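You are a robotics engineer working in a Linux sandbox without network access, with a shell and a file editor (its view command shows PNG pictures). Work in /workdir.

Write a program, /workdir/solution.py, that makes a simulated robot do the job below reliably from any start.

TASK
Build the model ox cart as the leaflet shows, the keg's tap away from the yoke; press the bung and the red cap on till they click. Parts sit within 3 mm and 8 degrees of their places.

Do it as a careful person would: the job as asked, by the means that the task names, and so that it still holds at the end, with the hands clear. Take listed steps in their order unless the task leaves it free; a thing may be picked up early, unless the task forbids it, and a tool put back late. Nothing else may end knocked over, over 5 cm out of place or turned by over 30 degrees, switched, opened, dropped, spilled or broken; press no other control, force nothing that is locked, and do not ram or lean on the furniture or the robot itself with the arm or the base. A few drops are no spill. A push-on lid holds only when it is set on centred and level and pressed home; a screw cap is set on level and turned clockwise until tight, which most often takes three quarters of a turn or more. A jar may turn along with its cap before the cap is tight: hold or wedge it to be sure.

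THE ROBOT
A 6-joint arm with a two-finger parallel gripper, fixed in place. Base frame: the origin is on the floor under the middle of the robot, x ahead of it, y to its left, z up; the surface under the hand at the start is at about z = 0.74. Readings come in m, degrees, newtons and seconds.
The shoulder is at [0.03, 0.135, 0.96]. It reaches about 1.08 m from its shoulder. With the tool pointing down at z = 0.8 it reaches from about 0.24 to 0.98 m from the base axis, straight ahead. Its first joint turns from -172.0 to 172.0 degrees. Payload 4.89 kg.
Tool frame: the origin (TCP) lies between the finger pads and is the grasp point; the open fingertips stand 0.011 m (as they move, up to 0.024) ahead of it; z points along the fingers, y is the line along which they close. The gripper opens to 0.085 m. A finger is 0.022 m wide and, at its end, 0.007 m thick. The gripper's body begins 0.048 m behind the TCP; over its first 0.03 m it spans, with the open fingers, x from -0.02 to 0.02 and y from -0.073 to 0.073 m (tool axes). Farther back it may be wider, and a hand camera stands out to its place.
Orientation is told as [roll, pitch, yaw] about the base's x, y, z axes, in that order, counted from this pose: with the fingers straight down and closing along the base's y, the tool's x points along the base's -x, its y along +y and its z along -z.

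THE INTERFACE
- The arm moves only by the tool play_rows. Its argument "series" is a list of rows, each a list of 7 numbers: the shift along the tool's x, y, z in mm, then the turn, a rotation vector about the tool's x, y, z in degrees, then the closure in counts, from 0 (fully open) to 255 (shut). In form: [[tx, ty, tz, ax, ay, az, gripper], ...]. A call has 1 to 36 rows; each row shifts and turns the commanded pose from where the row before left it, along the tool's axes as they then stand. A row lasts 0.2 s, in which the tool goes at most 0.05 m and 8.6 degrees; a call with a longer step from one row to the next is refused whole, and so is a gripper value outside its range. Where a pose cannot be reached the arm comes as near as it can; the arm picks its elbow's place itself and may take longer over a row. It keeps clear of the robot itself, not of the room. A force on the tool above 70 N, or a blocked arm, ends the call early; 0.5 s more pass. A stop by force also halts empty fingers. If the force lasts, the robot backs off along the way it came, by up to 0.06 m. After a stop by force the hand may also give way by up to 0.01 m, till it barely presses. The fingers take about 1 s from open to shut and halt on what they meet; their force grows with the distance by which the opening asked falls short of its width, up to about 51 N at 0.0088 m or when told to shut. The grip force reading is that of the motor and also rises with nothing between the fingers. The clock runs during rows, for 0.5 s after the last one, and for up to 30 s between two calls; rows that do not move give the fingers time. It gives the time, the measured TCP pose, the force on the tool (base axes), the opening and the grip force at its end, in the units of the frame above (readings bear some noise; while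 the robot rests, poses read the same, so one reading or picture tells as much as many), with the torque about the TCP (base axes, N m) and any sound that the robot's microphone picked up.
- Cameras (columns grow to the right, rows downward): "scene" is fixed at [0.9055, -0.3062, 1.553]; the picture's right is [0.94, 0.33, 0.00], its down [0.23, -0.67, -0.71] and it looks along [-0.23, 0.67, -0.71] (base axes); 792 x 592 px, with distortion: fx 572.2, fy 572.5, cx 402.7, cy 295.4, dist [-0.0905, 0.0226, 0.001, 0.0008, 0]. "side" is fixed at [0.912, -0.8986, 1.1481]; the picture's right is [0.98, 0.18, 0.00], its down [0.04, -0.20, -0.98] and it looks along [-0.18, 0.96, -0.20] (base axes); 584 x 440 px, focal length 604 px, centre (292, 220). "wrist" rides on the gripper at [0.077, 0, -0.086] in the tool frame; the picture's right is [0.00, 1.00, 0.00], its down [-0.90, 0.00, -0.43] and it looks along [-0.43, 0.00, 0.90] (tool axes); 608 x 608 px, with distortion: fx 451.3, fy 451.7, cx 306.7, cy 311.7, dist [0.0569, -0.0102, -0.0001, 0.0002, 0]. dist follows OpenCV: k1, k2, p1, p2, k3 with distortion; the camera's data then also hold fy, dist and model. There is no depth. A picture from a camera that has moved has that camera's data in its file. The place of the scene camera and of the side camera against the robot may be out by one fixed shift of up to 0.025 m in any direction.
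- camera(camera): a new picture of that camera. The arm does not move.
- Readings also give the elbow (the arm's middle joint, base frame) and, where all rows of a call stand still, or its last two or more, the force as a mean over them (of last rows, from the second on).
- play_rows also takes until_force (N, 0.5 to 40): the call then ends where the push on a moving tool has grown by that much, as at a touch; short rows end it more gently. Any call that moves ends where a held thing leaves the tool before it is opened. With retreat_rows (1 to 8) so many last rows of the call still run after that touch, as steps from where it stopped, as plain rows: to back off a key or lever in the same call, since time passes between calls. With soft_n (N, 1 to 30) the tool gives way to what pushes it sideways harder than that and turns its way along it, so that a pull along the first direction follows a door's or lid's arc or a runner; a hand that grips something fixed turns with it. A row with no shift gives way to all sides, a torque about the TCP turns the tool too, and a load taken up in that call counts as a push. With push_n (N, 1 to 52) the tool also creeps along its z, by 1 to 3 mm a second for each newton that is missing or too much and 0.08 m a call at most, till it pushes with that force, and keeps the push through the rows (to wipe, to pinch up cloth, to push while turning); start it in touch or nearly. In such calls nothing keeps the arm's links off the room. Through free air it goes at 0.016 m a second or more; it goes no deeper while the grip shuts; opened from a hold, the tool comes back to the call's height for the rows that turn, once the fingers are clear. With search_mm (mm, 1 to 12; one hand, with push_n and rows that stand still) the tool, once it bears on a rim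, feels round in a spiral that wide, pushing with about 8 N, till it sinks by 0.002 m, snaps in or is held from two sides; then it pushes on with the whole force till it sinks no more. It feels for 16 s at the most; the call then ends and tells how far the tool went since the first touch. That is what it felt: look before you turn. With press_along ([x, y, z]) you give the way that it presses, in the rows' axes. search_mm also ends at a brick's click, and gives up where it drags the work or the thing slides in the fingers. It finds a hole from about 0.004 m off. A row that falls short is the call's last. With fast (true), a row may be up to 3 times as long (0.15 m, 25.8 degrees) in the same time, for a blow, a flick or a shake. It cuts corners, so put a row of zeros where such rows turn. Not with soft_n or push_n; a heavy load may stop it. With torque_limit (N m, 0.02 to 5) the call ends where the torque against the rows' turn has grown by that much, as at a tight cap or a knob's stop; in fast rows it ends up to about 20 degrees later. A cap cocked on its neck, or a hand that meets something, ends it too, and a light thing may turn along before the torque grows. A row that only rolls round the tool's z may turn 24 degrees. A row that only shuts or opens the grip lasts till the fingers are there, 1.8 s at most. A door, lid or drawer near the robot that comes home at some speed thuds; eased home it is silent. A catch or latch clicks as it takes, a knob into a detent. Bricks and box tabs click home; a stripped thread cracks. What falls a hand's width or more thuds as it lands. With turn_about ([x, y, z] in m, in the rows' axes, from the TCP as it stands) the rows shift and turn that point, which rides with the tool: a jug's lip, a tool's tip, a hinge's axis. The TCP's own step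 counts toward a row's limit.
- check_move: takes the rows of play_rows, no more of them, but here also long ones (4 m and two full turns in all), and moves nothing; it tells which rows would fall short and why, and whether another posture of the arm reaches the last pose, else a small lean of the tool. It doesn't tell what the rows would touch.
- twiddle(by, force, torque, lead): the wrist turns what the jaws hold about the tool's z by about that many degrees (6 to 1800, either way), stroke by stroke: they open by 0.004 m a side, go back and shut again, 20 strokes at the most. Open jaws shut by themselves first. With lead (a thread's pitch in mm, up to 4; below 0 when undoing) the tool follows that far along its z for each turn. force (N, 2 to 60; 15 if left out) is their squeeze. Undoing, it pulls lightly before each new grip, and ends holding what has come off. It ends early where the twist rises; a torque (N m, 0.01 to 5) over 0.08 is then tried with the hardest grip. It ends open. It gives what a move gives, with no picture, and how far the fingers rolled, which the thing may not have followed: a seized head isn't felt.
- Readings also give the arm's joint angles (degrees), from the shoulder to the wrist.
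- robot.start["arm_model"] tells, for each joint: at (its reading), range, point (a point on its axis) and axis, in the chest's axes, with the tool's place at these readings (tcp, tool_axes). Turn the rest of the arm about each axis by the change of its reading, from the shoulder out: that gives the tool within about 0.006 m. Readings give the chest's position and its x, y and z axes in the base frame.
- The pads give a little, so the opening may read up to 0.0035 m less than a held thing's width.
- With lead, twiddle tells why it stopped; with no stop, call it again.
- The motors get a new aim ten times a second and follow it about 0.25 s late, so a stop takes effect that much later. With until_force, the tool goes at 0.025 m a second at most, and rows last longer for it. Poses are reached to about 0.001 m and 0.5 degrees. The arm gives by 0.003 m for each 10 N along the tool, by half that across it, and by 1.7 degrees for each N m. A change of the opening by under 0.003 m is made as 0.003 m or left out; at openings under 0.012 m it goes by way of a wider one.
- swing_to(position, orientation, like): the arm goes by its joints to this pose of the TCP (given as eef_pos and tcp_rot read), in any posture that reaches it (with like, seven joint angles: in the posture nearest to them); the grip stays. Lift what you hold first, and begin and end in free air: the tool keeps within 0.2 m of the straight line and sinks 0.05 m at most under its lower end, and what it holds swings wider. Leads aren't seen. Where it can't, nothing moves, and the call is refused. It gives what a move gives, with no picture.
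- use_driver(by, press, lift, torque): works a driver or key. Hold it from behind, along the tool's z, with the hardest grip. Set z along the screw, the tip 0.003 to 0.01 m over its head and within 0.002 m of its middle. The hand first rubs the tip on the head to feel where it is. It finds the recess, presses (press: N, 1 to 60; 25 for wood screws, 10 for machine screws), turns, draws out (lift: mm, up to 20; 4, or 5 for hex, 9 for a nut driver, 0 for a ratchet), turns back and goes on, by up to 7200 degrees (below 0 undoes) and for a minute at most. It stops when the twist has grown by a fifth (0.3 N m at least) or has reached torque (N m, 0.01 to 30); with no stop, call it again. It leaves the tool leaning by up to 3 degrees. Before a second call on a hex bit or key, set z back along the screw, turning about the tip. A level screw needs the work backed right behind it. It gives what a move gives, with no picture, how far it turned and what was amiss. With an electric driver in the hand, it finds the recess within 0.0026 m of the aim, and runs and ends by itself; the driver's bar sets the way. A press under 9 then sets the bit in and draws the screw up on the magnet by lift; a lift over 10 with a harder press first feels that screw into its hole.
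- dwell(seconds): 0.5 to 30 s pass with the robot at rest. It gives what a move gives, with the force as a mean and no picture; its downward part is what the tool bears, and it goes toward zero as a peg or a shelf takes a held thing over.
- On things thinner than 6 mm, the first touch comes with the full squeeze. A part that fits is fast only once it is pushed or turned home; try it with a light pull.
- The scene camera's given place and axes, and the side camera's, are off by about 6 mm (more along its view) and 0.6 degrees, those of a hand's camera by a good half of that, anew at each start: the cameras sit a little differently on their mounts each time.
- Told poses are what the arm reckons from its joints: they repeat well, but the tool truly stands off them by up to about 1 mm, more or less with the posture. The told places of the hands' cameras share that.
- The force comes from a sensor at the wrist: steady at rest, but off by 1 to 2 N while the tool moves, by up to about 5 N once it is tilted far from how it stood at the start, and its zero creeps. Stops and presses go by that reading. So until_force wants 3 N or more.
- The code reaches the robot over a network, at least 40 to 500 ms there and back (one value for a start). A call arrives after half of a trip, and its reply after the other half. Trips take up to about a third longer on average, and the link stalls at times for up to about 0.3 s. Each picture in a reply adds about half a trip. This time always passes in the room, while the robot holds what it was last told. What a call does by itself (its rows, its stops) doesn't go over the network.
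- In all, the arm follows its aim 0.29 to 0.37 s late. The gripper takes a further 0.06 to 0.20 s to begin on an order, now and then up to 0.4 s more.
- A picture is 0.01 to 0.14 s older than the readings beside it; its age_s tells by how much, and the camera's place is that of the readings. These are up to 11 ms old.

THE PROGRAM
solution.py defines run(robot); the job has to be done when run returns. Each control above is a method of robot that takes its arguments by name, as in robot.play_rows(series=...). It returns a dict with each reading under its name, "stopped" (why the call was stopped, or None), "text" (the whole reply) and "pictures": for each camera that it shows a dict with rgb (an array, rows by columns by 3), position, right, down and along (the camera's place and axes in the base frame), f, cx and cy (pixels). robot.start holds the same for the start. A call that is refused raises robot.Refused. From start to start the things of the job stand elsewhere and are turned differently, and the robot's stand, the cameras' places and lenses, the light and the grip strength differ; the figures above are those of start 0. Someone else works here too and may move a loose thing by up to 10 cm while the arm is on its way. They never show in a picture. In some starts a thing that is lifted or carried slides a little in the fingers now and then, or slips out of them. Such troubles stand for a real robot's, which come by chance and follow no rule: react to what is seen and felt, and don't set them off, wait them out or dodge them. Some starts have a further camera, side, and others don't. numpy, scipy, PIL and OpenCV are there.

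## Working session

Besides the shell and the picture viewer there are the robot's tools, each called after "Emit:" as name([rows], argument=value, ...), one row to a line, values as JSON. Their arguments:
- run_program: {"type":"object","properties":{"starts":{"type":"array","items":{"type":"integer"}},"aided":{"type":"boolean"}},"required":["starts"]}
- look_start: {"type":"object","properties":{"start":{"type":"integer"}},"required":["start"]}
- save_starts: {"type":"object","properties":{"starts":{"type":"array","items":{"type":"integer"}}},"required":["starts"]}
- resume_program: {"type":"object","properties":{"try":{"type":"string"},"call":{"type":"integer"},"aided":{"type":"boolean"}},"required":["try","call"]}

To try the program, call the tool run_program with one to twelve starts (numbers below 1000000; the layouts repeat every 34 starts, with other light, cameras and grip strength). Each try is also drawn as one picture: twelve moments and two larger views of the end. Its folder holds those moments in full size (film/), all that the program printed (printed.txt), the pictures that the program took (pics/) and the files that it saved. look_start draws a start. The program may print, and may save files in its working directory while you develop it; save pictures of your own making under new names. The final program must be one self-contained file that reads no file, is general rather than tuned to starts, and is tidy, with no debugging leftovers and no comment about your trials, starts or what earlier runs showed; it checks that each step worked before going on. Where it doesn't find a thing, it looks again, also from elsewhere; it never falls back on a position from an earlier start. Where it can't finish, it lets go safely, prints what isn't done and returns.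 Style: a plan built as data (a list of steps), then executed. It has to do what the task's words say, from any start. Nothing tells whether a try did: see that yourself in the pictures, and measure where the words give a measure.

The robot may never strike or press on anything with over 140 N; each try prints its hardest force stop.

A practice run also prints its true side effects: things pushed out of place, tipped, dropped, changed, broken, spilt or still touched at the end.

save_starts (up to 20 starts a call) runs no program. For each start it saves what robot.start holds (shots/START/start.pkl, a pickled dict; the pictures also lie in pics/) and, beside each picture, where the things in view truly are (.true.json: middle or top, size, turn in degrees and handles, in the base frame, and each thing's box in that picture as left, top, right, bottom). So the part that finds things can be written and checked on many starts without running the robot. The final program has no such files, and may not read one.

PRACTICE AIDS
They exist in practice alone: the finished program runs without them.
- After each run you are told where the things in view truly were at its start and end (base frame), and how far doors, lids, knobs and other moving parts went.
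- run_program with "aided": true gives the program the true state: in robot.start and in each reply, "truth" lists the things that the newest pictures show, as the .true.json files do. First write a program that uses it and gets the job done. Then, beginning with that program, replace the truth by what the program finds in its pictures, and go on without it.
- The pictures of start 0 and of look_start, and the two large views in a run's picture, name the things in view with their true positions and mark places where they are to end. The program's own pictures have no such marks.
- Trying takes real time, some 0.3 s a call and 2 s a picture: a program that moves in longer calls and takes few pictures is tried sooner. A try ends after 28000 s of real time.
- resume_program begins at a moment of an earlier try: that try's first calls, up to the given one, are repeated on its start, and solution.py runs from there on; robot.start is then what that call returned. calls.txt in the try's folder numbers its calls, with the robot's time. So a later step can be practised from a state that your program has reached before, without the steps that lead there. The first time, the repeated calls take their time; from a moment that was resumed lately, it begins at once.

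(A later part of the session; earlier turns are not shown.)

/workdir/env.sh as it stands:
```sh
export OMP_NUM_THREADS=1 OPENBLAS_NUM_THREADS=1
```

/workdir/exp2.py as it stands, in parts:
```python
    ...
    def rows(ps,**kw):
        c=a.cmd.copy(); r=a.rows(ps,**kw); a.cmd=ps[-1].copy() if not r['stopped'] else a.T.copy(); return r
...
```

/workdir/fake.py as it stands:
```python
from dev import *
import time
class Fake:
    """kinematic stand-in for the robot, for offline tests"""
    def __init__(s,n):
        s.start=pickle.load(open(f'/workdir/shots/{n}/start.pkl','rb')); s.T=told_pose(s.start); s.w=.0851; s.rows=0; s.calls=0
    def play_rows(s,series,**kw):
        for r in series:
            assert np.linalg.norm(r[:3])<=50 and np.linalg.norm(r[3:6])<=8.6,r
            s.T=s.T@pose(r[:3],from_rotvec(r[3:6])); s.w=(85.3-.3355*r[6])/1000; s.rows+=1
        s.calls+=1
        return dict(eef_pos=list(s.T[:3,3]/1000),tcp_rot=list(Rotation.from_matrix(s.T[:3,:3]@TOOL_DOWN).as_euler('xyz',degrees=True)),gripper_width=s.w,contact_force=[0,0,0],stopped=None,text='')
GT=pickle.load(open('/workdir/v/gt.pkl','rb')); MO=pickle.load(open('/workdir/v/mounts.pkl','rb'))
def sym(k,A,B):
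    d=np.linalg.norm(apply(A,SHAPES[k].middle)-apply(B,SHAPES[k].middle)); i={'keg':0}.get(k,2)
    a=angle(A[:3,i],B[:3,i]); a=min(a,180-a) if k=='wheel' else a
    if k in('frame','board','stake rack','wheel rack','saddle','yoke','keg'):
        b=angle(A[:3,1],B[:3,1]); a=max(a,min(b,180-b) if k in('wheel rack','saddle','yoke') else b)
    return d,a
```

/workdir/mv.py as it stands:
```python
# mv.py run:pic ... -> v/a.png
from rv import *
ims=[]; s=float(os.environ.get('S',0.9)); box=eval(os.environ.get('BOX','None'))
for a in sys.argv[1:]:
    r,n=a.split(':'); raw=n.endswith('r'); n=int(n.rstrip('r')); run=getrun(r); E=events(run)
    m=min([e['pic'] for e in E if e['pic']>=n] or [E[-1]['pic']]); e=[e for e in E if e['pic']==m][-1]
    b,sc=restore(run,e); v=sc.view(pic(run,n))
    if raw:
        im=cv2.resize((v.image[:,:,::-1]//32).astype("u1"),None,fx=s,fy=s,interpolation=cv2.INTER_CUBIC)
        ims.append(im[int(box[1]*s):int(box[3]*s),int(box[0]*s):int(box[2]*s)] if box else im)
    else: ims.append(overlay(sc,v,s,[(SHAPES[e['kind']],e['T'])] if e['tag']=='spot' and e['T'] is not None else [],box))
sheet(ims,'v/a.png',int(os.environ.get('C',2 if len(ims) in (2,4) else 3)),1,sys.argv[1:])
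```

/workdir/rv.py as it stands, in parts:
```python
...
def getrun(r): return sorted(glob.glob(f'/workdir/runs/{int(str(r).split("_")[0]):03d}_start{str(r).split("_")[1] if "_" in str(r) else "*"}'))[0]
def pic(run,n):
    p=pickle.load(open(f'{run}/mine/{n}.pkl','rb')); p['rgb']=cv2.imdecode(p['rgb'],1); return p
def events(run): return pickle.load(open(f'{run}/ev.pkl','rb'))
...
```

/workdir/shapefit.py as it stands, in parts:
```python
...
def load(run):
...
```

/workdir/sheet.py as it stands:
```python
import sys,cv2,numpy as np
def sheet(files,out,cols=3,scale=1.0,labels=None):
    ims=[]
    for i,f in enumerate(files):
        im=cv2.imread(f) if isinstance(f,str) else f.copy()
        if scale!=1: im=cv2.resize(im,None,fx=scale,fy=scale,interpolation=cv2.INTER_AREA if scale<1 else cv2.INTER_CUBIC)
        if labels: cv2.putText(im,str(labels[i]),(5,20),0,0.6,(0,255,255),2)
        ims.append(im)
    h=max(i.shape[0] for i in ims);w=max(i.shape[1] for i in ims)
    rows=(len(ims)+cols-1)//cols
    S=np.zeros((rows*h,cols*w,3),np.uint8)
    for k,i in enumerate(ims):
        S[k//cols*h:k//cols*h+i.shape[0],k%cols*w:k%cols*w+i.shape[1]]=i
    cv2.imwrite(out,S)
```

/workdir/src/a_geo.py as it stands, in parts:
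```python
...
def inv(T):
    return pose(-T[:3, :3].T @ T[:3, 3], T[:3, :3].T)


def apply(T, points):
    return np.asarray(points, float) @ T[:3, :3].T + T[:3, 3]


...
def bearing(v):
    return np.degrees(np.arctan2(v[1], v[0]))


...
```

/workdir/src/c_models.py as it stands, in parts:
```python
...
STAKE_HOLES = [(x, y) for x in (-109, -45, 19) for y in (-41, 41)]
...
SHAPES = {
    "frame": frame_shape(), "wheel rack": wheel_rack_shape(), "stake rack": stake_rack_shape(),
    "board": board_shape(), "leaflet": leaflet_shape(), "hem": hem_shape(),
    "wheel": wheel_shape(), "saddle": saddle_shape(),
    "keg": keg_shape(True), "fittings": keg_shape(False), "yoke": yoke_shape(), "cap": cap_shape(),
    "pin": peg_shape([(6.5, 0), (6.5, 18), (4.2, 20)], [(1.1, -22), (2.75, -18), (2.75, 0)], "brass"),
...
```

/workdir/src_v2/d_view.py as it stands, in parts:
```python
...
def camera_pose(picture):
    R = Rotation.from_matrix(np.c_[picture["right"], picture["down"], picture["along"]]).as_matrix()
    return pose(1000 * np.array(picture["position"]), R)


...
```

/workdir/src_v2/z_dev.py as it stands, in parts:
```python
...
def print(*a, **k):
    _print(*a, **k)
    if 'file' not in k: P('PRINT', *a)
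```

```bash
cd /workdir && f() { sed -n "$2" runs/$1/log.txt | grep -v "feel 40 False\|feel 15 False" | sed 's/array(//g; s/  */ /g; s/\[ /[/g' | cut -c1-170; }; f 013_start17 "18,34p"; echo ...; f 013_start17 "200,262p"; echo; f 013_start9 "38,50p;134,146p"
```

```text
[47 p19 306s] sight 0.89 1 [1.6 0.06 0.03 0.04 1.99 -0.04]
[47 p19 306s] refit frame True 0.77 [-0.7 -0.1 0.1 -0.1 0.07 -0.17]
[49 p19 313s] feel 9 False before [-0.23 -0.02 -0.63] after [0.23 -0.96 -0.17 -0.25 0. -0.05] [0.9 -3.3 0.8]
[50 p20 313s] sight 0.93 1 [0.08 0.08 0.12 -0.03 0.1 -0.08]
[50 p20 313s] refit frame True 0.68 [0.34 1.06 -0.01 -0. -0.06 0.1 ]
[51 p20 316s] feel 9 True before [0. 0. 0.] after [-24.24 -25.36 0.19 0. 0. 0. ] [0.4 -0.1 -0.6]
[52 p20 322s] feel 25 False before [0. 0. 0.] after [-0.82 0.05 -0.9 0.25 -0.05 -0.05] [-0.3 0.7 -0.5]
[53 p21 323s] sight 0.93 1 [-0.03 -0.09 0.16 0.09 -0.04 0.05]
[53 p21 323s] refit frame True 0.77 [-0.12 -0.23 0.03 -0.07 0.05 -0.17]
[55 p21 329s] feel 12 False before [-0.76 0.25 -0.41] after [0.3 -0.42 0.51 -0.31 -0.08 -0.25] [0.4 -3.8 2.3]
[56 p22 330s] sight 0.91 1 [-0.02 0. 0.06 0. -0.03 0.03]
[56 p22 330s] refit frame False 0.08 [0. 0. 0. 0. 0. 0.]
[57 p22 334s] feel 25 False before [0.3 -0.42 0.51] after [-0.08 1.02 -1.07 0.11 0.22 -0.05] [-0.1 0.4 -1.6]
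[57 p22 334s] PRINT fit wheel: the frame is not where it was
[61 p23 345s] sight 0.87 1 [-0.03 -0.07 0.1 0.09 -0.03 -0.01]
[63 p23 354s] feel 7 False before [-0.39 0.21 0.2 ] after [-0.75 0.4 1.58 0.07 0.09 -0.11] [-0.2 0.2 2.7]
...
[339 p91 1049s] refit frame True 0.75 [-0.59 0.28 -0.04 0.02 0.12 0.02]
[341 p91 1056s] feel 9 False before [-0.14 -0.08 -0.27] after [-0.74 -0.41 2.71 -0.18 -0.21 0.29] [-1. -1.5 5.8]
[344 p92 1062s] refit frame True 0.73 [-0.23 -0.38 -0.13 0.03 0.04 -0.01]
[344 p92 1062s] sits stake True 0.8 [-0.17 -0.78 1.66] [-0.02 -0.05 0. ]
[344 p92 1062s] take stake [303.39 719.91 798.54] cost 0.0 tilt 0 0 ((0, 0, 63), [0., 1., 0.]), 12.2) open 23.2 23.2
[348 p93 1072s] refit stake True 0.76 [-0.86 -0.07 -0.03 0. 0.07 -0.23]
[350 p93 1075s] feel 8 False before [0.43 -0.03 -0.1 ] after [0.38 0.38 -0.65 -0.15 -0.2 -0.04] [-0.8 0.2 0.6]
[352 p93 1080s] held 12.0 [-0.5 -0.6 -0.4] [0.18 0. -0.55 -0. 0.23 0. ]
[356 p94 1095s] sight 0.79 1 [1.5 0.4 -0.14 -0.32 1.45 0.03]
[356 p94 1095s] refit frame True 0.74 [0.21 0.47 -0.16 -0.06 -0.02 -0.02]
[358 p94 1099s] feel 9 True before [-0.42 -0.39 -0.32] after [0.32 -0.77 14.15 0.02 -0.27 -0.02] [-0.3 -0.1 0.9]
[359 p94 1101s] feel 25 False before [0. 0. 0.] after [-0.9 0.35 -0.35 -0.01 0.31 -0.01] [-0.3 -0.1 0. ]
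[360 p95 1102s] sight 0.74 1 [0.12 0.03 -0.01 -0.06 0.1 0.01]
[360 p95 1102s] refit frame True 0.78 [0.16 -0.04 -0.15 -0.06 -0.01 -0. ]
[362 p95 1106s] feel 12 True before [-0.44 0.58 -0.22] after [-0.42 0.72 14.49 0.04 0.21 -0.01] [0. -0.4 1.7]
[363 p95 1107s] feel 25 False before [0. 0. 0.] after [0.36 -0.67 -0.41 -0.05 0.26 -0.01] [0. -1.3 -0.8]
[364 p96 1108s] sight 0.75 1 [-0.04 0.01 -0. -0.01 -0.03 0.01]
[364 p96 1108s] refit frame True 0.75 [-0.24 -0.12 -0.06 -0.03 0.03 0.01]
[366 p96 1111s] feel 15 True before [0.23 -0.04 -0.54] after [0.74 -0.07 14.43 0.02 0.12 -0.01] [0. -0.5 0.7]
[367 p96 1112s] feel 25 False before [0. 0. 0.] after [-0.17 0.04 -0.66 -0.03 -0.19 -0.02] [-0.3 -0.3 -0.5]
[368 p97 1113s] sight 0.85 1 [-1.61 -0.07 -0.03 0.06 -1.39 0.08]
[368 p97 1113s] refit frame True 0.77 [-0.11 0.1 -0.1 -0.01 -0. 0.01]
[370 p97 1116s] feel 20 True before [-0.38 0.09 -0.37] after [-0.02 -0.18 14.68 0.12 -0.04 -0.02] [-0.1 -0.4 0.5]
[371 p97 1118s] feel 25 False before [0. 0. 0.] after [-0.04 -0.17 -0.81 -0.41 0.02 -0.02] [0.1 -0.3 0.1]
[371 p97 1118s] PRINT fit stake: the stake does not go in
[376 p98 1127s] sight 0.9 1 [-2.04 -0.23 -0.03 0.23 -1.81 0. ]
[378 p98 1131s] feel 7 False before [-0.02 -0.45 -0.31] after [0.07 0.06 1.86 0.1 0.14 -0. ] [-1. -1.2 4. ]
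[385 p100 1139s] spot stake 2 0.93 [-1.53 0.07 0.7 -0.16 -0.07 7.75]
[385 p100 1139s] take stake [301.79 720.2 799.1 ] cost 0.0 tilt 0 0 ((0, 0, 63), [0., 1., 0.]), 12.2) open 23.2 23.2
[388 p101 1142s] refit stake True 0.8 [0.16 0.09 -0.06 -0.12 -0.11 0.5 ]
[391 p101 1145s] feel 8 False before [-0.11 -0.11 0.22] after [-0.42 0.19 -0.99 -0.15 -0.16 -0.12] [-0.1 0. 0.6]
[393 p101 1148s] held 12.0 [-0.3 -0.5 -0.4] [-0.12 0. -0.89 -0. 0.22 0. ]
[397 p102 1158s] sight 0.93 1 [-0.35 0.32 -0.05 -0.26 -0.27 0.04]
[397 p102 1158s] refit frame True 0.85 [0.09 -0.51 0.18 0.01 -0.05 0.07]
[399 p102 1161s] feel 9 True before [0.07 -0.16 0.27] after [0.2 -0.29 15.08 -0.12 0.02 0.06] [0.4 -0.8 0.7]
[400 p102 1162s] feel 25 False before [0. 0. 0.] after [-0.81 0.56 -0.42 -0.12 0.02 0.06] [-0.6 -0.1 0. ]
[401 p103 1163s] sight 0.86 1 [-0.26 -0.04 0.01 0.08 -0.24 0.07]
[401 p103 1163s] refit frame True 0.87 [-0.01 0.17 0.09 0.02 -0. 0. ]
[403 p103 1166s] feel 12 True before [-0.5 0.18 -0.47] after [-0.31 0.5 15.02 -0.06 -0.23 0.06] [-0.3 -0.2 0.7]
[404 p103 1167s] feel 25 False before [0. 0. 0.] after [-0.43 0.45 0.02 -0.07 0.27 0.06] [-0.3 -0.4 0. ]
[405 p104 1167s] sight 0.82 1 [-0.5 0.03 0. -0.08 -0.45 0.06]
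[405 p104 1168s] refit frame True 0.87 [0.27 0.14 0.06 -0. -0. -0.02]
[407 p104 1171s] feel 15 True before [-0.18 0.09 -0.32] after [0.25 0.36 14.64 0.26 0.14 -0.04] [-0.2 0. 0.7]
[408 p104 1172s] feel 25 False before [0. 0. 0.] after [-0.16 -0.39 -0.25 -0.25 0.32 0.06] [-0.3 -0.9 -0.6]
[409 p105 1173s] sight 0.84 1 [-1.41 -0. -0.02 -0.01 -1.27 0.06]
[409 p105 1173s] refit frame True 0.88 [-0.4 -0.06 0.05 0.02 0.01 0. ]
[411 p105 1176s] feel 20 True before [-0.35 -0.27 -0.03] after [0.41 -0.44 14.66 -0.36 -0.12 0.04] [0.2 -0.3 0.8]
[412 p105 1178s] feel 25 False before [0. 0. 0.] after [-0.4 0.31 -0.25 0.13 -0.01 -0.04] [-0.3 -0.7 -0.6]
[412 p105 1178s] PRINT fit stake: the stake does not go in
[417 p106 1189s] sight 0.88 1 [-1.99 -0.23 -0.05 0.24 -1.8 0.02]
[419 p106 1194s] feel 7 False before [0.02 0.39 0.38] after [-0.67 0.36 1.75 0.26 0.15 -0.01] [0.2 -1.1 4.3]
[448 p119 1223s] spot stake rack 13 0.8 [-1.79 0.18 -0.05 -0.15 0.18 -0.23]
[452 p121 1230s] spot stake 2 0.85 [-0.63 -0.84 0.39 -0.33 -0.13 -1.37]
[452 p121 1230s] take stake [300.3 720.12 799.24] cost 0.0 tilt 0 0 ((0, 0, 63), [0., 1., 0.]), 12.2) open 23.2 23.2
[455 p122 1235s] refit stake True 0.76 [0.01 -0.23 -0.1 -0.16 -0.19 -1.07]
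[458 p122 1238s] feel 8 False before [0.43 -0.15 0.22] after [0.27 0.06 -0.39 0. 0.34 0.09] [-0.4 -0.9 0.1]
[460 p122 1241s] held 12.0 [-0.2 -0.6 -0.4] [0.36 0. -0.29 -0. 0.2 -0. ]

[71 p25 358s] refit frame True 0.89 [0.55 0.37 0.26 0.07 -0.07 -0.01]
[71 p25 358s] sits wheel True 0.77 [0.03 -0.15 0.1 ] [-0.24 0.15 0. ]
[76 p27 371s] spot pin 2 0.95 [0.51 0.23 -1.09 -0.29 0.22 -0.24]
[76 p27 374s] take pin [365.01 805.34 745.25] cost 6.7 tilt 15 0 ((0, 0, -1), [0., 0., 1.]), 42) open 53 53
[81 p28 387s] refit pin True 0.93 [0.13 0.15 -0.11 0.44 0.05 -0.01]
[83 p28 391s] feel 8 False before [0.21 0.29 0.32] after [0.02 0.46 0.26 0.13 -0.27 -0.01] [-0.2 0.2 -0.4]
[86 p28 395s] PRINT fit pin: the fingers did not get hold of the pin
[88 p28 398s] feel 10 False before [0.1 0. -0.1] after [0.2 0.4 0.3 0. 0. 0. ] [0. 0.5 -1.5]
[93 p30 406s] spot pin 2 0.93 [69.85 -44.55 0.51 40.74 -99.39 35.96]
[97 p32 414s] spot pin 2 0.93 [0. 0.07 -0.31 0.27 0.01 0.11]
[97 p32 415s] take pin [434.19 760.67 745.36] cost 11.1 tilt 45 45 ((0, 0, 16), [0., 1., 0.]), 13) open 24 24
[100 p33 423s] refit pin True 0.93 [-0. 0.46 -0.25 0.22 0.31 -0.01]
[259 p69 818s] feel 7 False before [-0.04 -0.1 -0.3 ] after [0.44 0.05 1.57 0.17 0.09 -0.11] [-1. -0.4 3.9]
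[266 p71 831s] spot bung 2 0.93 [2.76 2.57 -0.55 126.84 -127.17 -0.15]
[266 p71 832s] take bung [653.17 577.69 747.98] cost 8.8 tilt 60 30 ((0, 0, 11), [0., 1., 0.]), 18) open 29 29
[269 p72 839s] refit bung True 0.93 [-0.03 -0.03 0.34 -0.03 -0.12 -0.24]
[272 p72 844s] feel 8 True before [-0.17 -0.08 -0.39] after [0.45 -0.22 9.15 0.18 -0.17 0.03] [-0.8 -1.1 -1.9]
[273 p72 845s] PRINT fit bung: the fingers did not get hold of the bung
[275 p72 847s] feel 10 False before [0.1 -0.1 -0.2] after [0.4 0. 0.5 0. 0. 0. ] [-0.4 -0.9 -1.5]
[280 p74 858s] spot bung 2 0.93 [-0.04 -0.22 0.14 -0.19 0.37 0.06]
[280 p74 859s] take bung [653.09 577.43 748.46] cost 9.9 tilt 45 45 ((0, 0, 13.5), [0., 1., 0.]), 18) open 29 29
[283 p75 865s] refit bung True 0.8 [0.41 -0.14 -0.06 0.35 0.2 -0.04]
[286 p75 871s] feel 8 False before [0.24 -0.2 -0.05] after [0.45 0.02 0.33 -0.04 -0.14 0.06] [0.2 -0.5 -0.9]
```

```bash
cd /workdir && . ./env.sh && sed -n "262,275p" runs/013_start17/log.txt | grep -v "feel 40 False\|feel 15 False" | sed 's/array(//g; s/  */ /g; s/\[ /[/g' | cut -c1-170; S=0.9 C=2 python mv.py 13_17:94 13_17:94r 13_17:102 13_17:123
```

```text
[460 p122 1241s] held 12.0 [-0.2 -0.6 -0.4] [0.36 0. -0.29 -0. 0.2 -0. ]
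[463 p123 1248s] sight 0.76 1 [1.04 0.16 0.08 -0.15 0.87 -0.02]
[463 p123 1248s] refit frame True 0.91 [0.12 -0.09 0.08 0.12 -0.06 -0.01]
[465 p123 1253s] feel 9 False before [0.53 0.27 0.01] after [0.56 -0.7 3.03 -0.12 -0.58 0.01] [1.9 -2.4 5.6]
[468 p124 1257s] refit frame True 0.92 [0.44 0.03 0.12 0.05 -0.07 0. ]
[468 p124 1257s] sits stake True 0.74 [0.16 -0.5 1. ] [0.12 -0.08 -0. ]
[468 p124 1257s] take stake [318.98 788.76 798.61] cost 0.2 tilt 0 0 ((0, 0, 63), [0., 1., 0.]), 12.2) open 23.2 23.2
[471 p125 1261s] refit stake True 0.76 [-0.27 -0.83 -0.04 0.04 -0.23 0.23]
[473 p125 1263s] feel 8 False before [-0.04 -0.19 0.2 ] after [0.25 0.43 -0.21 -0.01 0.06 -0.07] [-0.8 -0.4 0.3]
[475 p125 1266s] held 12.0 [-0.6 -1. -0.8] [-0.27 0. -0.21 -0. -0.02 0. ]
[478 p126 1272s] sight 0.94 1 [0.21 0.12 -0.08 -0.15 0.25 0.06]
[478 p126 1272s] refit frame True 0.8 [0.24 0.06 -0.02 -0.21 0.09 0.05]
```

View /workdir/v/a.png

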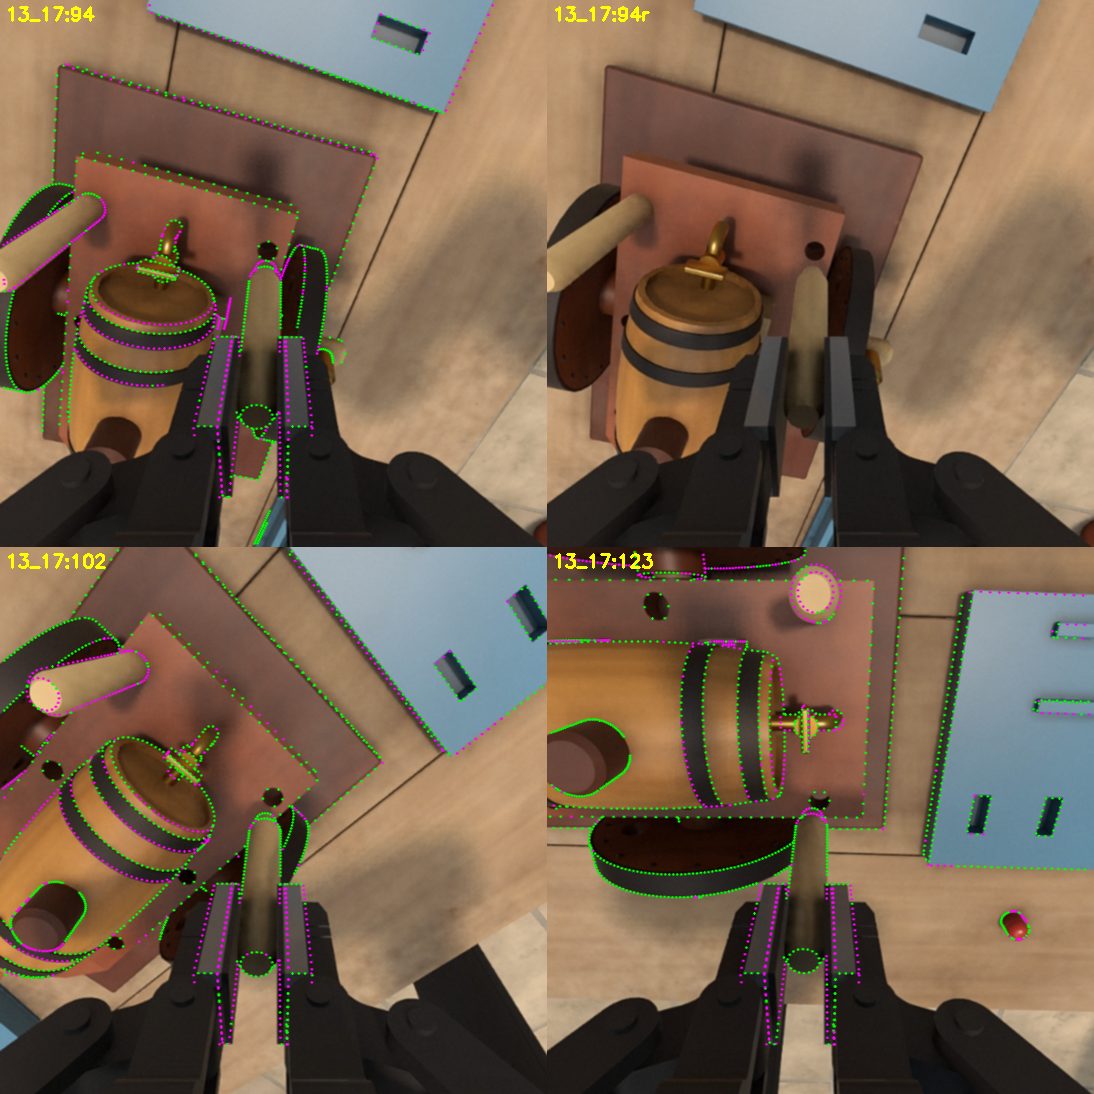

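```bash
cd /workdir && . ./env.sh && cat dev.py | head -40; cat score.py; cat mv.py; python - <<'E'
import pickle
p=pickle.load(open('runs/013_start17/mine/94.pkl','rb'))
for t in p['truth']: print(t)
print({k:v for k,v in p.items() if k not in('rgb','truth')})
E
```

```text
import pickle,glob,json,sys,os
for f in sorted(glob.glob('/workdir/src/[a-y]_*.py')): exec(compile(open(f).read(),f,'exec'))
from sheet import sheet
np.set_printoptions(precision=2,suppress=True,linewidth=200)
from rv import *
WANT={'cart wheel':[(-45,67,78),(-45,-67,78)],'linchpin':[(-45,91.8,84.8),(-45,-91.8,84.8)],'keg saddle':[(-73,0,109),(-17,0,109)],'little keg':[(-56.9,0,140)],'bung':[(-45,0,173)],'stake':[(x,y,135.5) for x,y in STAKE_HOLES],'yoke':[(135.4,0,100.5)],'yoke cap':[(135.4,0,128)]}
def score(run):
    n=max(int(f[:-4]) for f in os.listdir(run+'/mine')); tr=pic(run,n)['truth']
    if not tr: return ''
    fr=[t for t in tr if t['name']=='cart frame']
    if not fr: return 'no frame'
    F=pose(1000*np.array(fr[0]['centre'])*(1,1,0)+TABLE*Z,turn(Z,fr[0]['yaw'])); out={}
    e=events(run)[-1]; mine=[T for k,T,h in e['things'] if k=='frame'][0]
    if angle(mine[:3,0],F[:3,0])<1: F[:3,:3]=turn(Z,bearing(mine[:3,0]))
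    for t in tr:
        if t['name'] in WANT:
            p=apply(inv(F),1000*np.array(t['centre'])); d=np.linalg.norm(np.array(WANT[t['name']])-p,axis=1).min()
            out.setdefault(t['name'].split()[-1],[]).append((d,t.get('tilt',0)))
    return ' '.join(f"{k}{len(v)}:{max(d for d,_ in v):.1f}/{max(a for _,a in v)}" for k,v in out.items())
if __name__=='__main__':
    for run in sorted(glob.glob(f'/workdir/runs/{int(sys.argv[1]):03d}_start*')): print(run[14:],score(run))
# mv.py run:pic ... -> v/a.png
from rv import *
ims=[]; s=float(os.environ.get('S',0.9)); box=eval(os.environ.get('BOX','None'))
for a in sys.argv[1:]:
    r,n=a.split(':'); raw=n.endswith('r'); n=int(n.rstrip('r')); run=getrun(r); E=events(run)
    m=min([e['pic'] for e in E if e['pic']>=n] or [E[-1]['pic']]); e=[e for e in E if e['pic']==m][-1]
    b,sc=restore(run,e); v=sc.view(pic(run,n))
    if raw:
        im=cv2.resize((v.image[:,:,::-1]//32).astype("u1"),None,fx=s,fy=s,interpolation=cv2.INTER_CUBIC)
        ims.append(im[int(box[1]*s):int(box[3]*s),int(box[0]*s):int(box[2]*s)] if box else im)
    else: ims.append(overlay(sc,v,s,[(SHAPES[e['kind']],e['T'])] if e['tag']=='spot' and e['T'] is not None else [],box))
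sheet(ims,'v/a.png',int(os.environ.get('C',2 if len(ims) in (2,4) else 3)),1,sys.argv[1:])
{'name': 'cart frame', 'centre': [0.566, 0.514, 0.803], 'size': [0.31, 0.21, 0.126], 'yaw': 137.0, 'tilt': 0, 'foot_top_z': [0.74, 0.866]}
{'name': 'cart wheel', 'centre': [0.646, 0.533, 0.817], 'size': [0.116, 0.116, 0.03], 'yaw': -43.0, 'tilt': 90, 'foot_top_z': [0.748, 0.887]}
{'name': 'linchpin', 'centre': [0.536, 0.417, 0.825], 'size': [0.013, 0.013, 0.042], 'yaw': 161.0, 'tilt': 5, 'foot_top_z': [0.803, 0.847]}
{'name': 'cart wheel', 'centre': [0.551, 0.433, 0.817], 'size': [0.116, 0.116, 0.03], 'yaw': 137.0, 'tilt': 90, 'foot_top_z': [0.75, 0.885]}
{'name': 'linchpin', 'centre': [0.662, 0.55, 0.825], 'size': [0.013, 0.013, 0.042], 'yaw': -123.0, 'tilt': 4, 'foot_top_z': [0.803, 0.846]}
{'name': 'stake', 'centre': [0.294, 0.83, 0.799], 'size': [0.013, 0.013, 0.087], 'yaw': -59.0, 'tilt': 0, 'foot_top_z': [0.756, 0.843]}
{'name': 'stake', 'centre': [0.32, 0.788, 0.799], 'size': [0.013, 0.013, 0.087], 'yaw': -59.0, 'tilt': 0, 'foot_top_z': [0.756, 0.843]}
{'name': 'stake', 'centre': [0.674, 0.469, 0.875], 'size': [0.013, 0.013, 0.087], 'yaw': 152.0, 'tilt': 0, 'foot_top_z': [0.832, 0.919]}
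{'name': 'stake', 'centre': [0.251, 0.805, 0.799], 'size': [0.013, 0.013, 0.087], 'yaw': -59.0, 'tilt': 0, 'foot_top_z': [0.756, 0.843]}
{'name': 'stake', 'centre': [0.277, 0.762, 0.799], 'size': [0.013, 0.013, 0.087], 'yaw': -59.0, 'tilt': 0, 'foot_top_z': [0.756, 0.843]}
{'name': 'stake', 'centre': [0.616, 0.411, 0.907], 'size': [0.013, 0.013, 0.087], 'yaw': 152.0, 'tilt': 0, 'foot_top_z': [0.863, 0.951]}
{'name': 'keg saddle', 'centre': [0.579, 0.503, 0.849], 'size': [0.014, 0.058, 0.032], 'yaw': 137.0, 'tilt': 0, 'foot_top_z': [0.833, 0.865]}
{'name': 'keg saddle', 'centre': [0.619, 0.464, 0.849], 'size': [0.014, 0.058, 0.032], 'yaw': 137.0, 'tilt': 0, 'foot_top_z': [0.833, 0.865]}
{'name': 'little keg', 'centre': [0.608, 0.476, 0.88], 'size': [0.124, 0.057, 0.057], 'yaw': 137.0, 'tilt': 0, 'foot_top_z': [0.852, 0.909]}
{'name': 'yoke', 'centre': [0.831, 0.202, 0.788], 'size': [0.02, 0.144, 0.044], 'yaw': -45.0, 'tilt': 0, 'foot_top_z': [0.766, 0.81]}
{'name': 'bung', 'centre': [0.599, 0.484, 0.913], 'size': [0.018, 0.018, 0.025], 'yaw': -44.0, 'tilt': 1, 'foot_top_z': [0.9, 0.926]}
{'position': array([0.6839, 0.3743, 1.0374]), 'right': array([-0.4748, -0.88  , -0.0019]), 'down': array([-0.7929,  0.427 ,  0.4349]), 'along': array([-0.3819,  0.2079, -0.9005]), 'f': 451.3, 'cx': 306.7, 'cy': 311.7, 'fy': 451.7, 'dist': array([ 0.0569, -0.0102, -0.0001,  0.0002,  0.    ]), 'model': 'radial', 'age_s': 0.026}
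```

```bash
cd /workdir && . ./env.sh && cat rv.py && cat > t30.py <<'E'
# aim error of held parts against the aided truth, in tool axes
from rv import *
NAME={'stake':'stake','pin':'linchpin','bung':'bung','cap':'yoke cap'}
kind=sys.argv[2]
for run in sorted(glob.glob(f'/workdir/runs/{int(sys.argv[1]):03d}_start*')):
    E=events(run); rows=[]
    for i,e in enumerate(E):
        if e['tag']=='refit' and E[i-1]['tag']=='sight' and e['things'][e['held']][0]==kind:
            p=pic(run,e['pic']); tool=camera_pose(p)@inv(e['told']); T=tool@e['in_hand']; sh=SHAPES[kind]
            mid=apply(T,sh.middle); tr=min([t for t in p['truth'] if t['name']==NAME[kind]],key=lambda t:np.linalg.norm(1000*np.array(t['centre'])-mid))
            F=[T for k,T,h in e['things'] if k=='frame'][0]; fr=[t for t in p['truth'] if t['name']=='cart frame']
            if not fr: continue
            R=tool[:3,:3]; d=(mid-1000*np.array(tr['centre'])); f=(apply(F,(0,0,63))-1000*np.array(fr[0]['centre']))
            tip=apply(T,sh.lo*Z)-mid
            rows.append(np.r_[e['pic'],(d-f)@R,tip@R[:,:2],tr['tilt'],f[2],(d-f+tip*(1,1,0))@R[:,:2]])
    print(run[14:]); 
    if rows: print(np.round(rows,1) if len(sys.argv)>3 and sys.argv[3] in run[-3:] else (np.mean(rows,0).round(1),np.std(rows,0).round(1)))
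E
python t30.py 13 stake t17
```

```text
from fake import *
def getrun(r): return sorted(glob.glob(f'/workdir/runs/{int(str(r).split("_")[0]):03d}_start{str(r).split("_")[1] if "_" in str(r) else "*"}'))[0]
def pic(run,n):
    p=pickle.load(open(f'{run}/mine/{n}.pkl','rb')); p['rgb']=cv2.imdecode(p['rgb'],1); return p
def events(run): return pickle.load(open(f'{run}/ev.pkl','rb'))
def restore(run,e):
    b=Builder(Fake(0)); sc=b.scene; sc.mount,sc.told=e['mount'],e['told']; sc.arm.opening=e['opening']
    sc.things=[Thing(k,T) for k,T,h in e['things']]
    for t,(k,T,h) in zip(sc.things,e['things']): t.host=sc.things[h] if h is not None else None
    sc.held=sc.things[e['held']] if e['held'] is not None else None; sc.in_hand=e['in_hand']
    b.done={n:sc.things[i] for n,i in e['fitted'].items()}
    if os.path.exists(f'{run}/pal.pkl'): sc.palette=pickle.load(open(f'{run}/pal.pkl','rb')).astype('f4')
    return b,sc
def overlay(sc,v,s=1.5,extra=(),box=None):
    im=cv2.resize((v.image[:,:,::-1]//32).astype("u1"),None,fx=s,fy=s,interpolation=cv2.INTER_CUBIC)
    B=sc.bodies()+([(sc.held.shape,v.tool@sc.in_hand)] if sc.held else [])+list(extra)
    for i,(S,T) in enumerate(B+[(pads_shape(round(sc.arm.opening,1)),v.tool)]):
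        bl=v.blockers
        if i==len(B): v.blockers=[]
        t=Trace(S,T,v,B[:i]+B[i+1:],count=500).search(2); v.blockers=bl
        for u,o,c in zip(t.uv,t.offset,t.contrast):
            p=(u+.5)*s-.5; cv2.circle(im,(int(p[0]*16),int(p[1]*16)),11,(0,255,0) if abs(o)<1 and c>.05 else (255,0,255),-1,cv2.LINE_AA,4)
    if box: im=im[int(box[1]*s):int(box[3]*s),int(box[0]*s):int(box[2]*s)]
    return im
if __name__=='__main__':
    run=getrun(sys.argv[1]); E=events(run); ims=[]; s=float(os.environ.get('S',1.2)); box=eval(os.environ.get('BOX','None'))
    for n in map(int,sys.argv[2:]):
        m=min([e['pic'] for e in E if e['pic']>=n] or [E[-1]['pic']]); e=[e for e in E if e['pic']==m][-1]
        b,sc=restore(run,e); v=sc.view(pic(run,n))
        ims.append(overlay(sc,v,s,[(SHAPES[e['kind']],e['T'])] if e['tag']=='spot' and e['T'] is not None else [],box) if not os.environ.get('RAW') else cv2.resize((v.image[:,:,::-1]//32).astype("u1"),None,fx=s,fy=s))
    sheet(ims,'v/a.png',int(os.environ.get('C',2 if len(ims) in (2,4) else 3)),1,sys.argv[2:])
013_start0
013_start1
(array([82.6,  0.4, -0.1,  0. ,  0.3,  0.2,  0.1, -0.7,  0.6, -0.1]), array([5.3, 0.4, 0.3, 0.3, 0.4, 0.1, 0.3, 0.1, 0.8, 0.4]))
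013_start16
(array([80.5, -0.3,  0.3,  0.1,  0.4, -0.3,  0.7, -0.8,  0. , -0. ]), array([5.1, 0.3, 0.3, 0.3, 0.3, 0.1, 0.5, 0.2, 0.3, 0.3]))
013_start17
[[ 91.   -0.2   0.5  -0.5   0.2   0.2   1.   -1.1   0.1   0.7]
 [ 94.    0.7   0.7  -0.8   1.3   0.2   0.   -1.4   1.7   0.9]
 [ 95.    0.5   0.8  -1.    1.4   0.3   2.   -1.5   0.3   0.8]
 [ 96.    0.7   1.   -0.7   1.3   0.3   2.   -1.6   0.5   1. ]
 [ 97.    0.3  -0.3  -0.5   0.3   0.3   2.   -1.7  -0.7  -0.4]
 [102.    0.6  -0.2  -1.3  -0.    0.2   0.   -1.5   0.5  -0.1]
 [103.    0.5   0.1  -1.4  -0.2   0.1   0.   -1.4   0.3   0.1]
 [104.    0.3  -0.1  -1.   -0.6   0.2   1.   -1.3  -0.3  -0.1]
 [105.    0.1  -0.   -1.5  -1.5   0.2   2.   -1.3  -1.1   0.1]
 [123.    1.2  -0.3  -1.2   0.8   0.1   0.   -1.2   2.   -0.3]
 [126.   -0.4   0.4  -0.2   0.2   0.1   0.   -1.1  -0.3   0.7]
 [129.    0.4   0.5  -0.1  -0.3   0.1   0.   -1.3   0.2   0.4]
 [132.   -0.2  -0.   -0.2  -0.8   0.1   1.   -1.3  -1.2  -0. ]
 [135.    0.4  -0.2  -1.3   0.2   0.2   1.   -1.2   0.6  -0.2]
 [136.    0.2  -0.3  -0.5  -0.    0.2   1.   -1.2   0.2  -0.2]
 [137.    0.   -0.   -0.6  -0.2   0.3   1.   -1.1   0.   -0. ]]
013_start2
(array([83.5, -0.5, -0.1,  0.2,  0. , -0.2,  0.7,  0.2, -0.5, -0.4]), array([5.1, 0.2, 0.3, 0.2, 0.3, 0.1, 0.5, 0.1, 0.4, 0.4]))
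013_start21
(array([87.5, -0.9,  0. ,  0.6,  4.1, -0.1,  0.2, -1.3, -0.4, -0. ]), array([5.1, 0.6, 0.4, 0.3, 8. , 0.3, 0.4, 0.1, 0.7, 0.3]))
013_start24
(array([96.5, -0.3,  0.3,  0.4, -0.1, -0.1,  0.3, -2. , -0.5,  0.2]), array([5.1, 0.4, 0.6, 0.4, 6.8, 0.1, 0.5, 0.2, 0.7, 0.5]))
013_start29
013_start3
(array([100.5,  -0.2,  -0.1,  -0.1,  -1.8,   0.1,   0. ,  -0.3,  -0.1,   0. ]), array([5.1, 0.2, 0.5, 0.2, 4.2, 0.1, 0. , 0.1, 0.2, 0.6]))
013_start9
(array([104.5,  -0.1,  -0.1,  -0.4,  -0. ,  -0.2,   0.5,  -1.2,  -0.1,  -0.4]), array([5.1, 0.6, 0.4, 0.4, 0.2, 0.1, 0.5, 0.1, 0.6, 0.3]))
```

```bash
cd /workdir && . ./env.sh && python - <<'E'
from rv import *
run=getrun('13_17'); E=events(run)
for i,e in enumerate(E):
    if e['tag']=='refit' and E[i-1]['tag']=='sight' and e['things'][e['held']][0]=='stake':
        p=pic(run,e['pic']); tool=camera_pose(p)@inv(e['told']); T=tool@e['in_hand']; sh=SHAPES['stake']
        F=[T for k,T,h in e['things'] if k=='frame'][0]
        mid=apply(T,sh.middle); tr=min([t for t in p['truth'] if t['name']=='stake'],key=lambda t:np.linalg.norm(1000*np.array(t['centre'])-mid))
        h=min([apply(F,(x,y,104)) for x,y in STAKE_HOLES],key=lambda h:np.linalg.norm(h-mid))
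        print(e['pic'],'hole',h,'mid',mid,'true',1000*np.array(tr['centre']),tr['tilt'],'tip',apply(T,(0,0,-12))[:2], round(bearing(F[:3,0]),2), F[:3,3], 'toolx',tool[:2,0])
for n in (124,140,150,155,156,157,158):
    print(n,[(t['centre'][:2]) for t in pic(run,n)['truth'] if t['name'] in('stake','cart frame')])
E
sed -n 356,362p runs/013_start17/calls.txt | cut -c1-300
```

```text
91 hole [673.29 469.48 842.95] mid [672.55 471.4  907.4 ] true [673. 471. 908.] 1 tip [672.73 471.13] 136.52 [565.99 514.76 738.94] toolx [ 0.88 -0.48]
94 hole [616.84 410.1  842.65] mid [616.25 410.95 906.48] true [616. 411. 907.] 0 tip [617.11 410.26] 136.5 [565.97 514.85 738.65] toolx [ 0.88 -0.48]
95 hole [616.98 410.15 842.61] mid [615.21 412.9  898.51] true [615. 413. 899.] 2 tip [615.05 412.96] 136.5 [566.13 514.8  738.49] toolx [ 0.88 -0.48]
96 hole [616.81 410.09 842.58] mid [615.1  412.61 898.07] true [615. 413. 899.] 2 tip [614.88 412.68] 136.5 [565.89 514.68 738.43] toolx [ 0.88 -0.48]
97 hole [616.7  410.22 842.5 ] mid [616.2  412.02 897.79] true [616. 411. 899.] 2 tip [615.45 412.58] 136.51 [565.78 514.79 738.33] toolx [ 0.88 -0.48]
102 hole [616.82 409.75 842.7 ] mid [614.41 412.57 907.83] true [614. 412. 908.] 0 tip [614.35 412.54] 136.58 [565.86 514.28 738.51] toolx [1.   0.03]
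103 hole [616.81 409.88 842.76] mid [614.38 412.42 898.02] true [614. 412. 898.] 0 tip [614.14 412.45] 136.58 [565.86 514.45 738.61] toolx [1.   0.03]
104 hole [617.05 410.01 842.82] mid [613.37 412.78 898.65] true [613. 412. 899.] 1 tip [612.77 412.73] 136.56 [566.13 514.59 738.67] toolx [1.   0.03]
105 hole [616.68 409.9  842.81] mid [615.85 411.6  898.21] true [616. 411. 898.] 2 tip [614.65 411.47] 136.57 [565.73 514.52 738.71] toolx [1.   0.03]
123 hole [616.68 409.58 842.73] mid [614.4  411.47 905.01] true [614. 410. 905.] 0 tip [614.91 412.  ] 136.56 [565.86 514.43 738.8 ] toolx [0.69 0.72]
126 hole [627.32 513.56 842.94] mid [627.51 514.19 905.1 ] true [627. 513. 906.] 0 tip [627.19 514.37] 136.61 [566.54 514.52 738.89] toolx [-0.69 -0.73]
129 hole [570.76 453.78 842.83] mid [570.73 454.51 906.84] true [571. 454. 908.] 0 tip [570.94 454.59] 136.49 [566.33 514.34 738.74] toolx [-0.69 -0.73]
132 hole [580.44 557.52 842.63] mid [578.9  559.69 905.86] true [579. 559. 907.] 1 tip [577.94 559.95] 136.53 [566.19 514.51 738.68] toolx [ 0.97 -0.24]
135 hole [523.85 498.06 842.73] mid [523.44 500.62 906.14] true [523. 500. 906.] 1 tip [523.56 500.52] 136.53 [566.1  514.5  738.79] toolx [ 0.88 -0.47]
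136 hole [523.94 498.   842.73] mid [522.37 500.7  898.29] true [522. 500. 899.] 1 tip [522.29 500.71] 136.52 [566.19 514.43 738.8 ] toolx [ 0.88 -0.48]
137 hole [523.9  497.96 842.84] mid [522.01 500.55 898.51] true [522. 500. 899.] 1 tip [522.01 500.54] 136.52 [566.15 514.39 738.9 ] toolx [ 0.88 -0.47]
124 [[0.566, 0.514], [0.293, 0.83], [0.318, 0.787], [0.674, 0.469], [0.25, 0.805], [0.275, 0.762], [0.616, 0.409]]
140 [[0.566, 0.514], [0.581, 0.557], [0.627, 0.513], [0.674, 0.469], [0.524, 0.498], [0.571, 0.453], [0.616, 0.409]]
150 [[0.566, 0.514], [0.581, 0.557], [0.627, 0.513], [0.674, 0.469], [0.524, 0.498], [0.571, 0.453], [0.616, 0.409]]
155 [[0.566, 0.514], [0.581, 0.557], [0.627, 0.513], [0.674, 0.469], [0.524, 0.498], [0.571, 0.453], [0.616, 0.409]]
156 [[0.566, 0.514], [0.581, 0.557], [0.627, 0.513], [0.674, 0.469], [0.524, 0.498], [0.571, 0.453], [0.616, 0.409]]
157 [[0.566, 0.514], [0.581, 0.557], [0.627, 0.513], [0.674, 0.469], [0.524, 0.498], [0.571, 0.453], [0.616, 0.409]]
158 [[0.566, 0.514], [0.581, 0.557], [0.627, 0.513], [0.674, 0.469], [0.524, 0.498], [0.571, 0.453], [0.616, 0.409]]
356 897.5 s camera
357 898.8 s play_rows
358 900.7 s play_rows
359 902.2 s play_rows
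360 902.2 s camera
361 903.5 s play_rows
362 905.6 s play_rows
```

```bash
cd /workdir && . ./env.sh && cat src/a_geo.py | sed -n 1,151p
```

```text
import contextlib
import functools
import itertools
import re
from collections import namedtuple

import cv2
import numpy as np
from scipy.spatial import ConvexHull
from scipy.spatial.transform import Rotation

X, Y, Z = np.eye(3)
TOOL_DOWN = np.diag([-1.0, 1.0, -1.0])


# ---------------------------------------------------------------- geometry (mm, degrees, 4 x 4 poses)

def unit(v):
    v = np.asarray(v, float)
    return v / (np.linalg.norm(v, axis=-1, keepdims=True) + 1e-12)


def dot(a, b):
    return (a * b).sum(-1)


def pose(p=(0, 0, 0), R=None):
    T = np.eye(4)
    T[:3, 3] = p
    if R is not None:
        T[:3, :3] = R
    return T


def turn(axis, degrees):
    return cv2.Rodrigues(unit(axis) * np.radians(degrees))[0]


def rotvec(R):
    return Rotation.from_matrix(R).as_rotvec(degrees=True)


def from_rotvec(v):
    return cv2.Rodrigues(np.radians(np.asarray(v, float)))[0]


def inv(T):
    return pose(-T[:3, :3].T @ T[:3, 3], T[:3, :3].T)


def apply(T, points):
    return np.asarray(points, float) @ T[:3, :3].T + T[:3, 3]


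def shifted(T, v):
    return pose(T[:3, 3] + v, T[:3, :3])


def heading(degrees):
    return np.array([np.cos(np.radians(degrees)), np.sin(np.radians(degrees)), 0.0])


def bearing(v):
    return np.degrees(np.arctan2(v[1], v[0]))


def angle(a, b):
    return np.degrees(np.arccos(np.clip(unit(a) @ unit(b), -1, 1)))


def apart(A, B):
    """Distance and angle between two poses."""
    return np.linalg.norm(A[:3, 3] - B[:3, 3]), np.linalg.norm(rotvec(A[:3, :3].T @ B[:3, :3]))


def between(A, B, s):
    R = A[:3, :3] @ from_rotvec(s * rotvec(A[:3, :3].T @ B[:3, :3]))
    return pose((1 - s) * A[:3, 3] + s * B[:3, 3], R)


def swing(a, b):
    """The least rotation that takes direction a to direction b."""
    return turn(np.cross(a, b), angle(a, b))


def pivoted(T, R, point):
    """T turned by R about one of its own points."""
    return pose(apply(T, point) - R @ T[:3, :3] @ point, R @ T[:3, :3])


def axes(z, y):
    """The rotation with this z axis and a y axis as near as can be to y."""
    z = unit(z)
    x = unit(np.cross(y, z))
    return np.c_[x, np.cross(z, x), z]


# ---------------------------------------------------------------- the arm's kinematics

class Kinematics:
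    UPPER, FORE, SIDE, WRIST, TOOL = 425.0, 392.0, 134.0, 100.0, 242.0
    LOW = np.array([-165, -90, 12, 20, 28, -173])
    HIGH = np.array([165, 105, 155, 240, 143, 173])

    def __init__(self, start):
        self.base = 1000 * (np.array(start["chest position"]) + start["arm_model"]["point"][0])

    def joints(self, T):
        """Joint angles with the elbow up for one tool pose or many; NaN out of reach."""
        z = T[..., :3, 2]
        c = T[..., :3, 3] - self.TOOL * z - self.base
        r = np.hypot(c[..., 0], c[..., 1])
        q1 = np.arctan2(c[..., 1], c[..., 0]) - np.arcsin(self.SIDE / np.maximum(r, self.SIDE))
        e = np.cos(q1)[..., None] * X + np.sin(q1)[..., None] * Y
        pitch = np.arctan2(-dot(z, e), -z[..., 2])
        w = np.cos(pitch)[..., None] * e - np.sin(pitch)[..., None] * Z
        u = c - self.WRIST * w
        k = (dot(u, e) ** 2 + u[..., 2] ** 2 - self.UPPER ** 2 - self.FORE ** 2) / (2 * self.UPPER * self.FORE)
        q3 = np.arccos(k.clip(-1, 1))
        q2 = np.arctan2(dot(u, e), u[..., 2]) - np.arctan2(self.FORE * np.sin(q3), self.UPPER + self.FORE * k)
        q5 = np.arccos((z[..., 1] * e[..., 0] - z[..., 0] * e[..., 1]).clip(-1, 1))
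        q6 = np.arctan2(dot(w, T[..., :3, 1]), -dot(w, T[..., :3, 0]))
        q = np.degrees(np.stack([q1, q2, q3, q2 + q3 - pitch, q5, q6], -1))
        fine = np.all((q > self.LOW) & (q < self.HIGH), -1) & (r > self.SIDE + 60)
        return np.where(fine[..., None], q, np.nan)

    def strain(self, T):
        """How awkward tool poses are: tilted, or near the joints' ends; infinite out of reach."""
        q = self.joints(T)
        spare = np.minimum(q - self.LOW, self.HIGH - q) / (10, 10, 25, 10, 10, 10)
        tilt = np.degrees(np.arccos((-T[..., 2, 2]).clip(-1, 1)))
        return np.nan_to_num((tilt / 28) ** 2 + 4 * (np.maximum(1 - spare, 0) ** 2).sum(-1), nan=np.inf, posinf=np.inf)

    def links(self, q):
        """Tool pose, and the places of the elbow and the three wrist joints."""
        q1, q2, q3, q4, q5, q6 = np.radians(q)
        e, n = np.array([np.cos(q1), np.sin(q1), 0]), np.array([-np.sin(q1), np.cos(q1), 0])
        pitch = q2 + q3 - q4
        elbow = self.base + self.UPPER * (np.sin(q2) * e + np.cos(q2) * Z)
        first = elbow + self.FORE * (np.sin(q2 + q3) * e + np.cos(q2 + q3) * Z)
        w = np.cos(pitch) * e - np.sin(pitch) * Z
        z = np.sin(q5) * (-np.sin(pitch) * e - np.cos(pitch) * Z) + np.cos(q5) * n
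        x = -np.cos(q6) * w - np.sin(q6) * np.cross(z, w)
        second = first + self.SIDE * n
        third = second + self.WRIST * w
        return pose(third + self.TOOL * z, np.c_[x, np.cross(z, x), z]), np.array([elbow, first, second, third])


def told_pose(reply):
    R = Rotation.from_euler("xyz", reply["tcp_rot"], degrees=True).as_matrix() @ TOOL_DOWN
    return pose(1000 * np.array(reply["eef_pos"]), R)
```

```bash
cd /workdir && . ./env.sh && python - <<'E'
from rv import *
run=getrun('13_17'); E=events(run)
for i,e in enumerate(E):
    if e['tag']=='refit' and E[i-1]['tag']=='sight' and e['things'][e['held']][0]=='stake':
        p=pic(run,e['pic']); tool=camera_pose(p)@inv(e['told']); T=tool@e['in_hand']; sh=SHAPES['stake']
        F=[T for k,T,h in e['things'] if k=='frame'][0]
        print(e['pic'],'Fz',np.degrees(F[:2,2]),'stake z',np.degrees(T[:2,2]),'tool',tool[:3,3],np.degrees(tool[:2,2]),'inhand',e['in_hand'][:3,3])
E
ls runs/013_start17/pics | head -3; ls runs/013_start17/pics | wc -l
```

```text
91 Fz [-0.01 -0.01] stake z [-0.23  0.35] tool [672.41 471.56 952.99] [0.17 0.02] inhand [ 0.22  0.31 77.09]
94 Fz [0.02 0.01] stake z [-1.14  0.91] tool [615.84 411.37 951.81] [-0.19  0.17] inhand [ 1.68  0.4  76.81]
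95 Fz [0.01 0.07] stake z [ 0.22 -0.08] tool [615.87 412.49 943.84] [-1.61  1.26] inhand [ 1.8   0.43 76.81]
96 Fz [0.04 0.1 ] stake z [ 0.29 -0.09] tool [615.8  412.19 943.39] [-1.65  1.26] inhand [ 1.76  0.43 76.8 ]
97 Fz [0.03 0.11] stake z [ 0.99 -0.74] tool [617.23 411.2  943.04] [-1.15  1.2 ] inhand [ 0.15  0.36 76.77]
102 Fz [-0.01  0.1 ] stake z [0.07 0.04] tool [614.86 412.59 952.9 ] [-0.03  0.22] inhand [-0.47  0.32 76.56]
103 Fz [-0.02  0.07] stake z [ 0.31 -0.05] tool [614.97 412.42 943.1 ] [-0.02  0.24] inhand [-0.73  0.28 76.58]
104 Fz [-0.02  0.07] stake z [0.79 0.06] tool [614.23 412.8  943.73] [-0.05  0.22] inhand [-1.24  0.31 76.58]
105 Fz [-0.01  0.05] stake z [1.58 0.17] tool [617.05 411.69 943.29] [0.43 0.15] inhand [-2.65  0.31 76.55]
123 Fz [-0.07 -0.07] stake z [-0.67 -0.7 ] tool [613.93 410.91 950.81] [-0.18  0.03] inhand [ 1.4   0.16 77.29]
126 Fz [-0.05  0.09] stake z [ 0.43 -0.23] tool [627.54 513.79 950.81] [-0.16  0.3 ] inhand [-0.06  0.12 77.21]
129 Fz [0.01 0.08] stake z [-0.28 -0.11] tool [570.49 454.46 951.68] [ 0.07 -0.26] inhand [-0.54  0.1  76.34]
132 Fz [-0.09  0.1 ] stake z [ 1.26 -0.33] tool [579.78 559.52 951.24] [-0.16  0.16] inhand [-1.34  0.19 76.88]
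135 Fz [-0.14  0.13] stake z [-0.16  0.13] tool [523.54 500.59 950.74] [0.06 0.22] inhand [ 0.08  0.35 76.1 ]
136 Fz [-0.14  0.13] stake z [ 0.11 -0.01] tool [522.64 500.53 942.85] [0.06 0.23] inhand [-0.3   0.31 76.07]
137 Fz [-0.14  0.14] stake z [-0.    0.01] tool [522.12 500.37 943.08] [0.45 0.21] inhand [-0.57  0.42 76.07]
000_scene.json
000_scene.png
000_side.json
322
```

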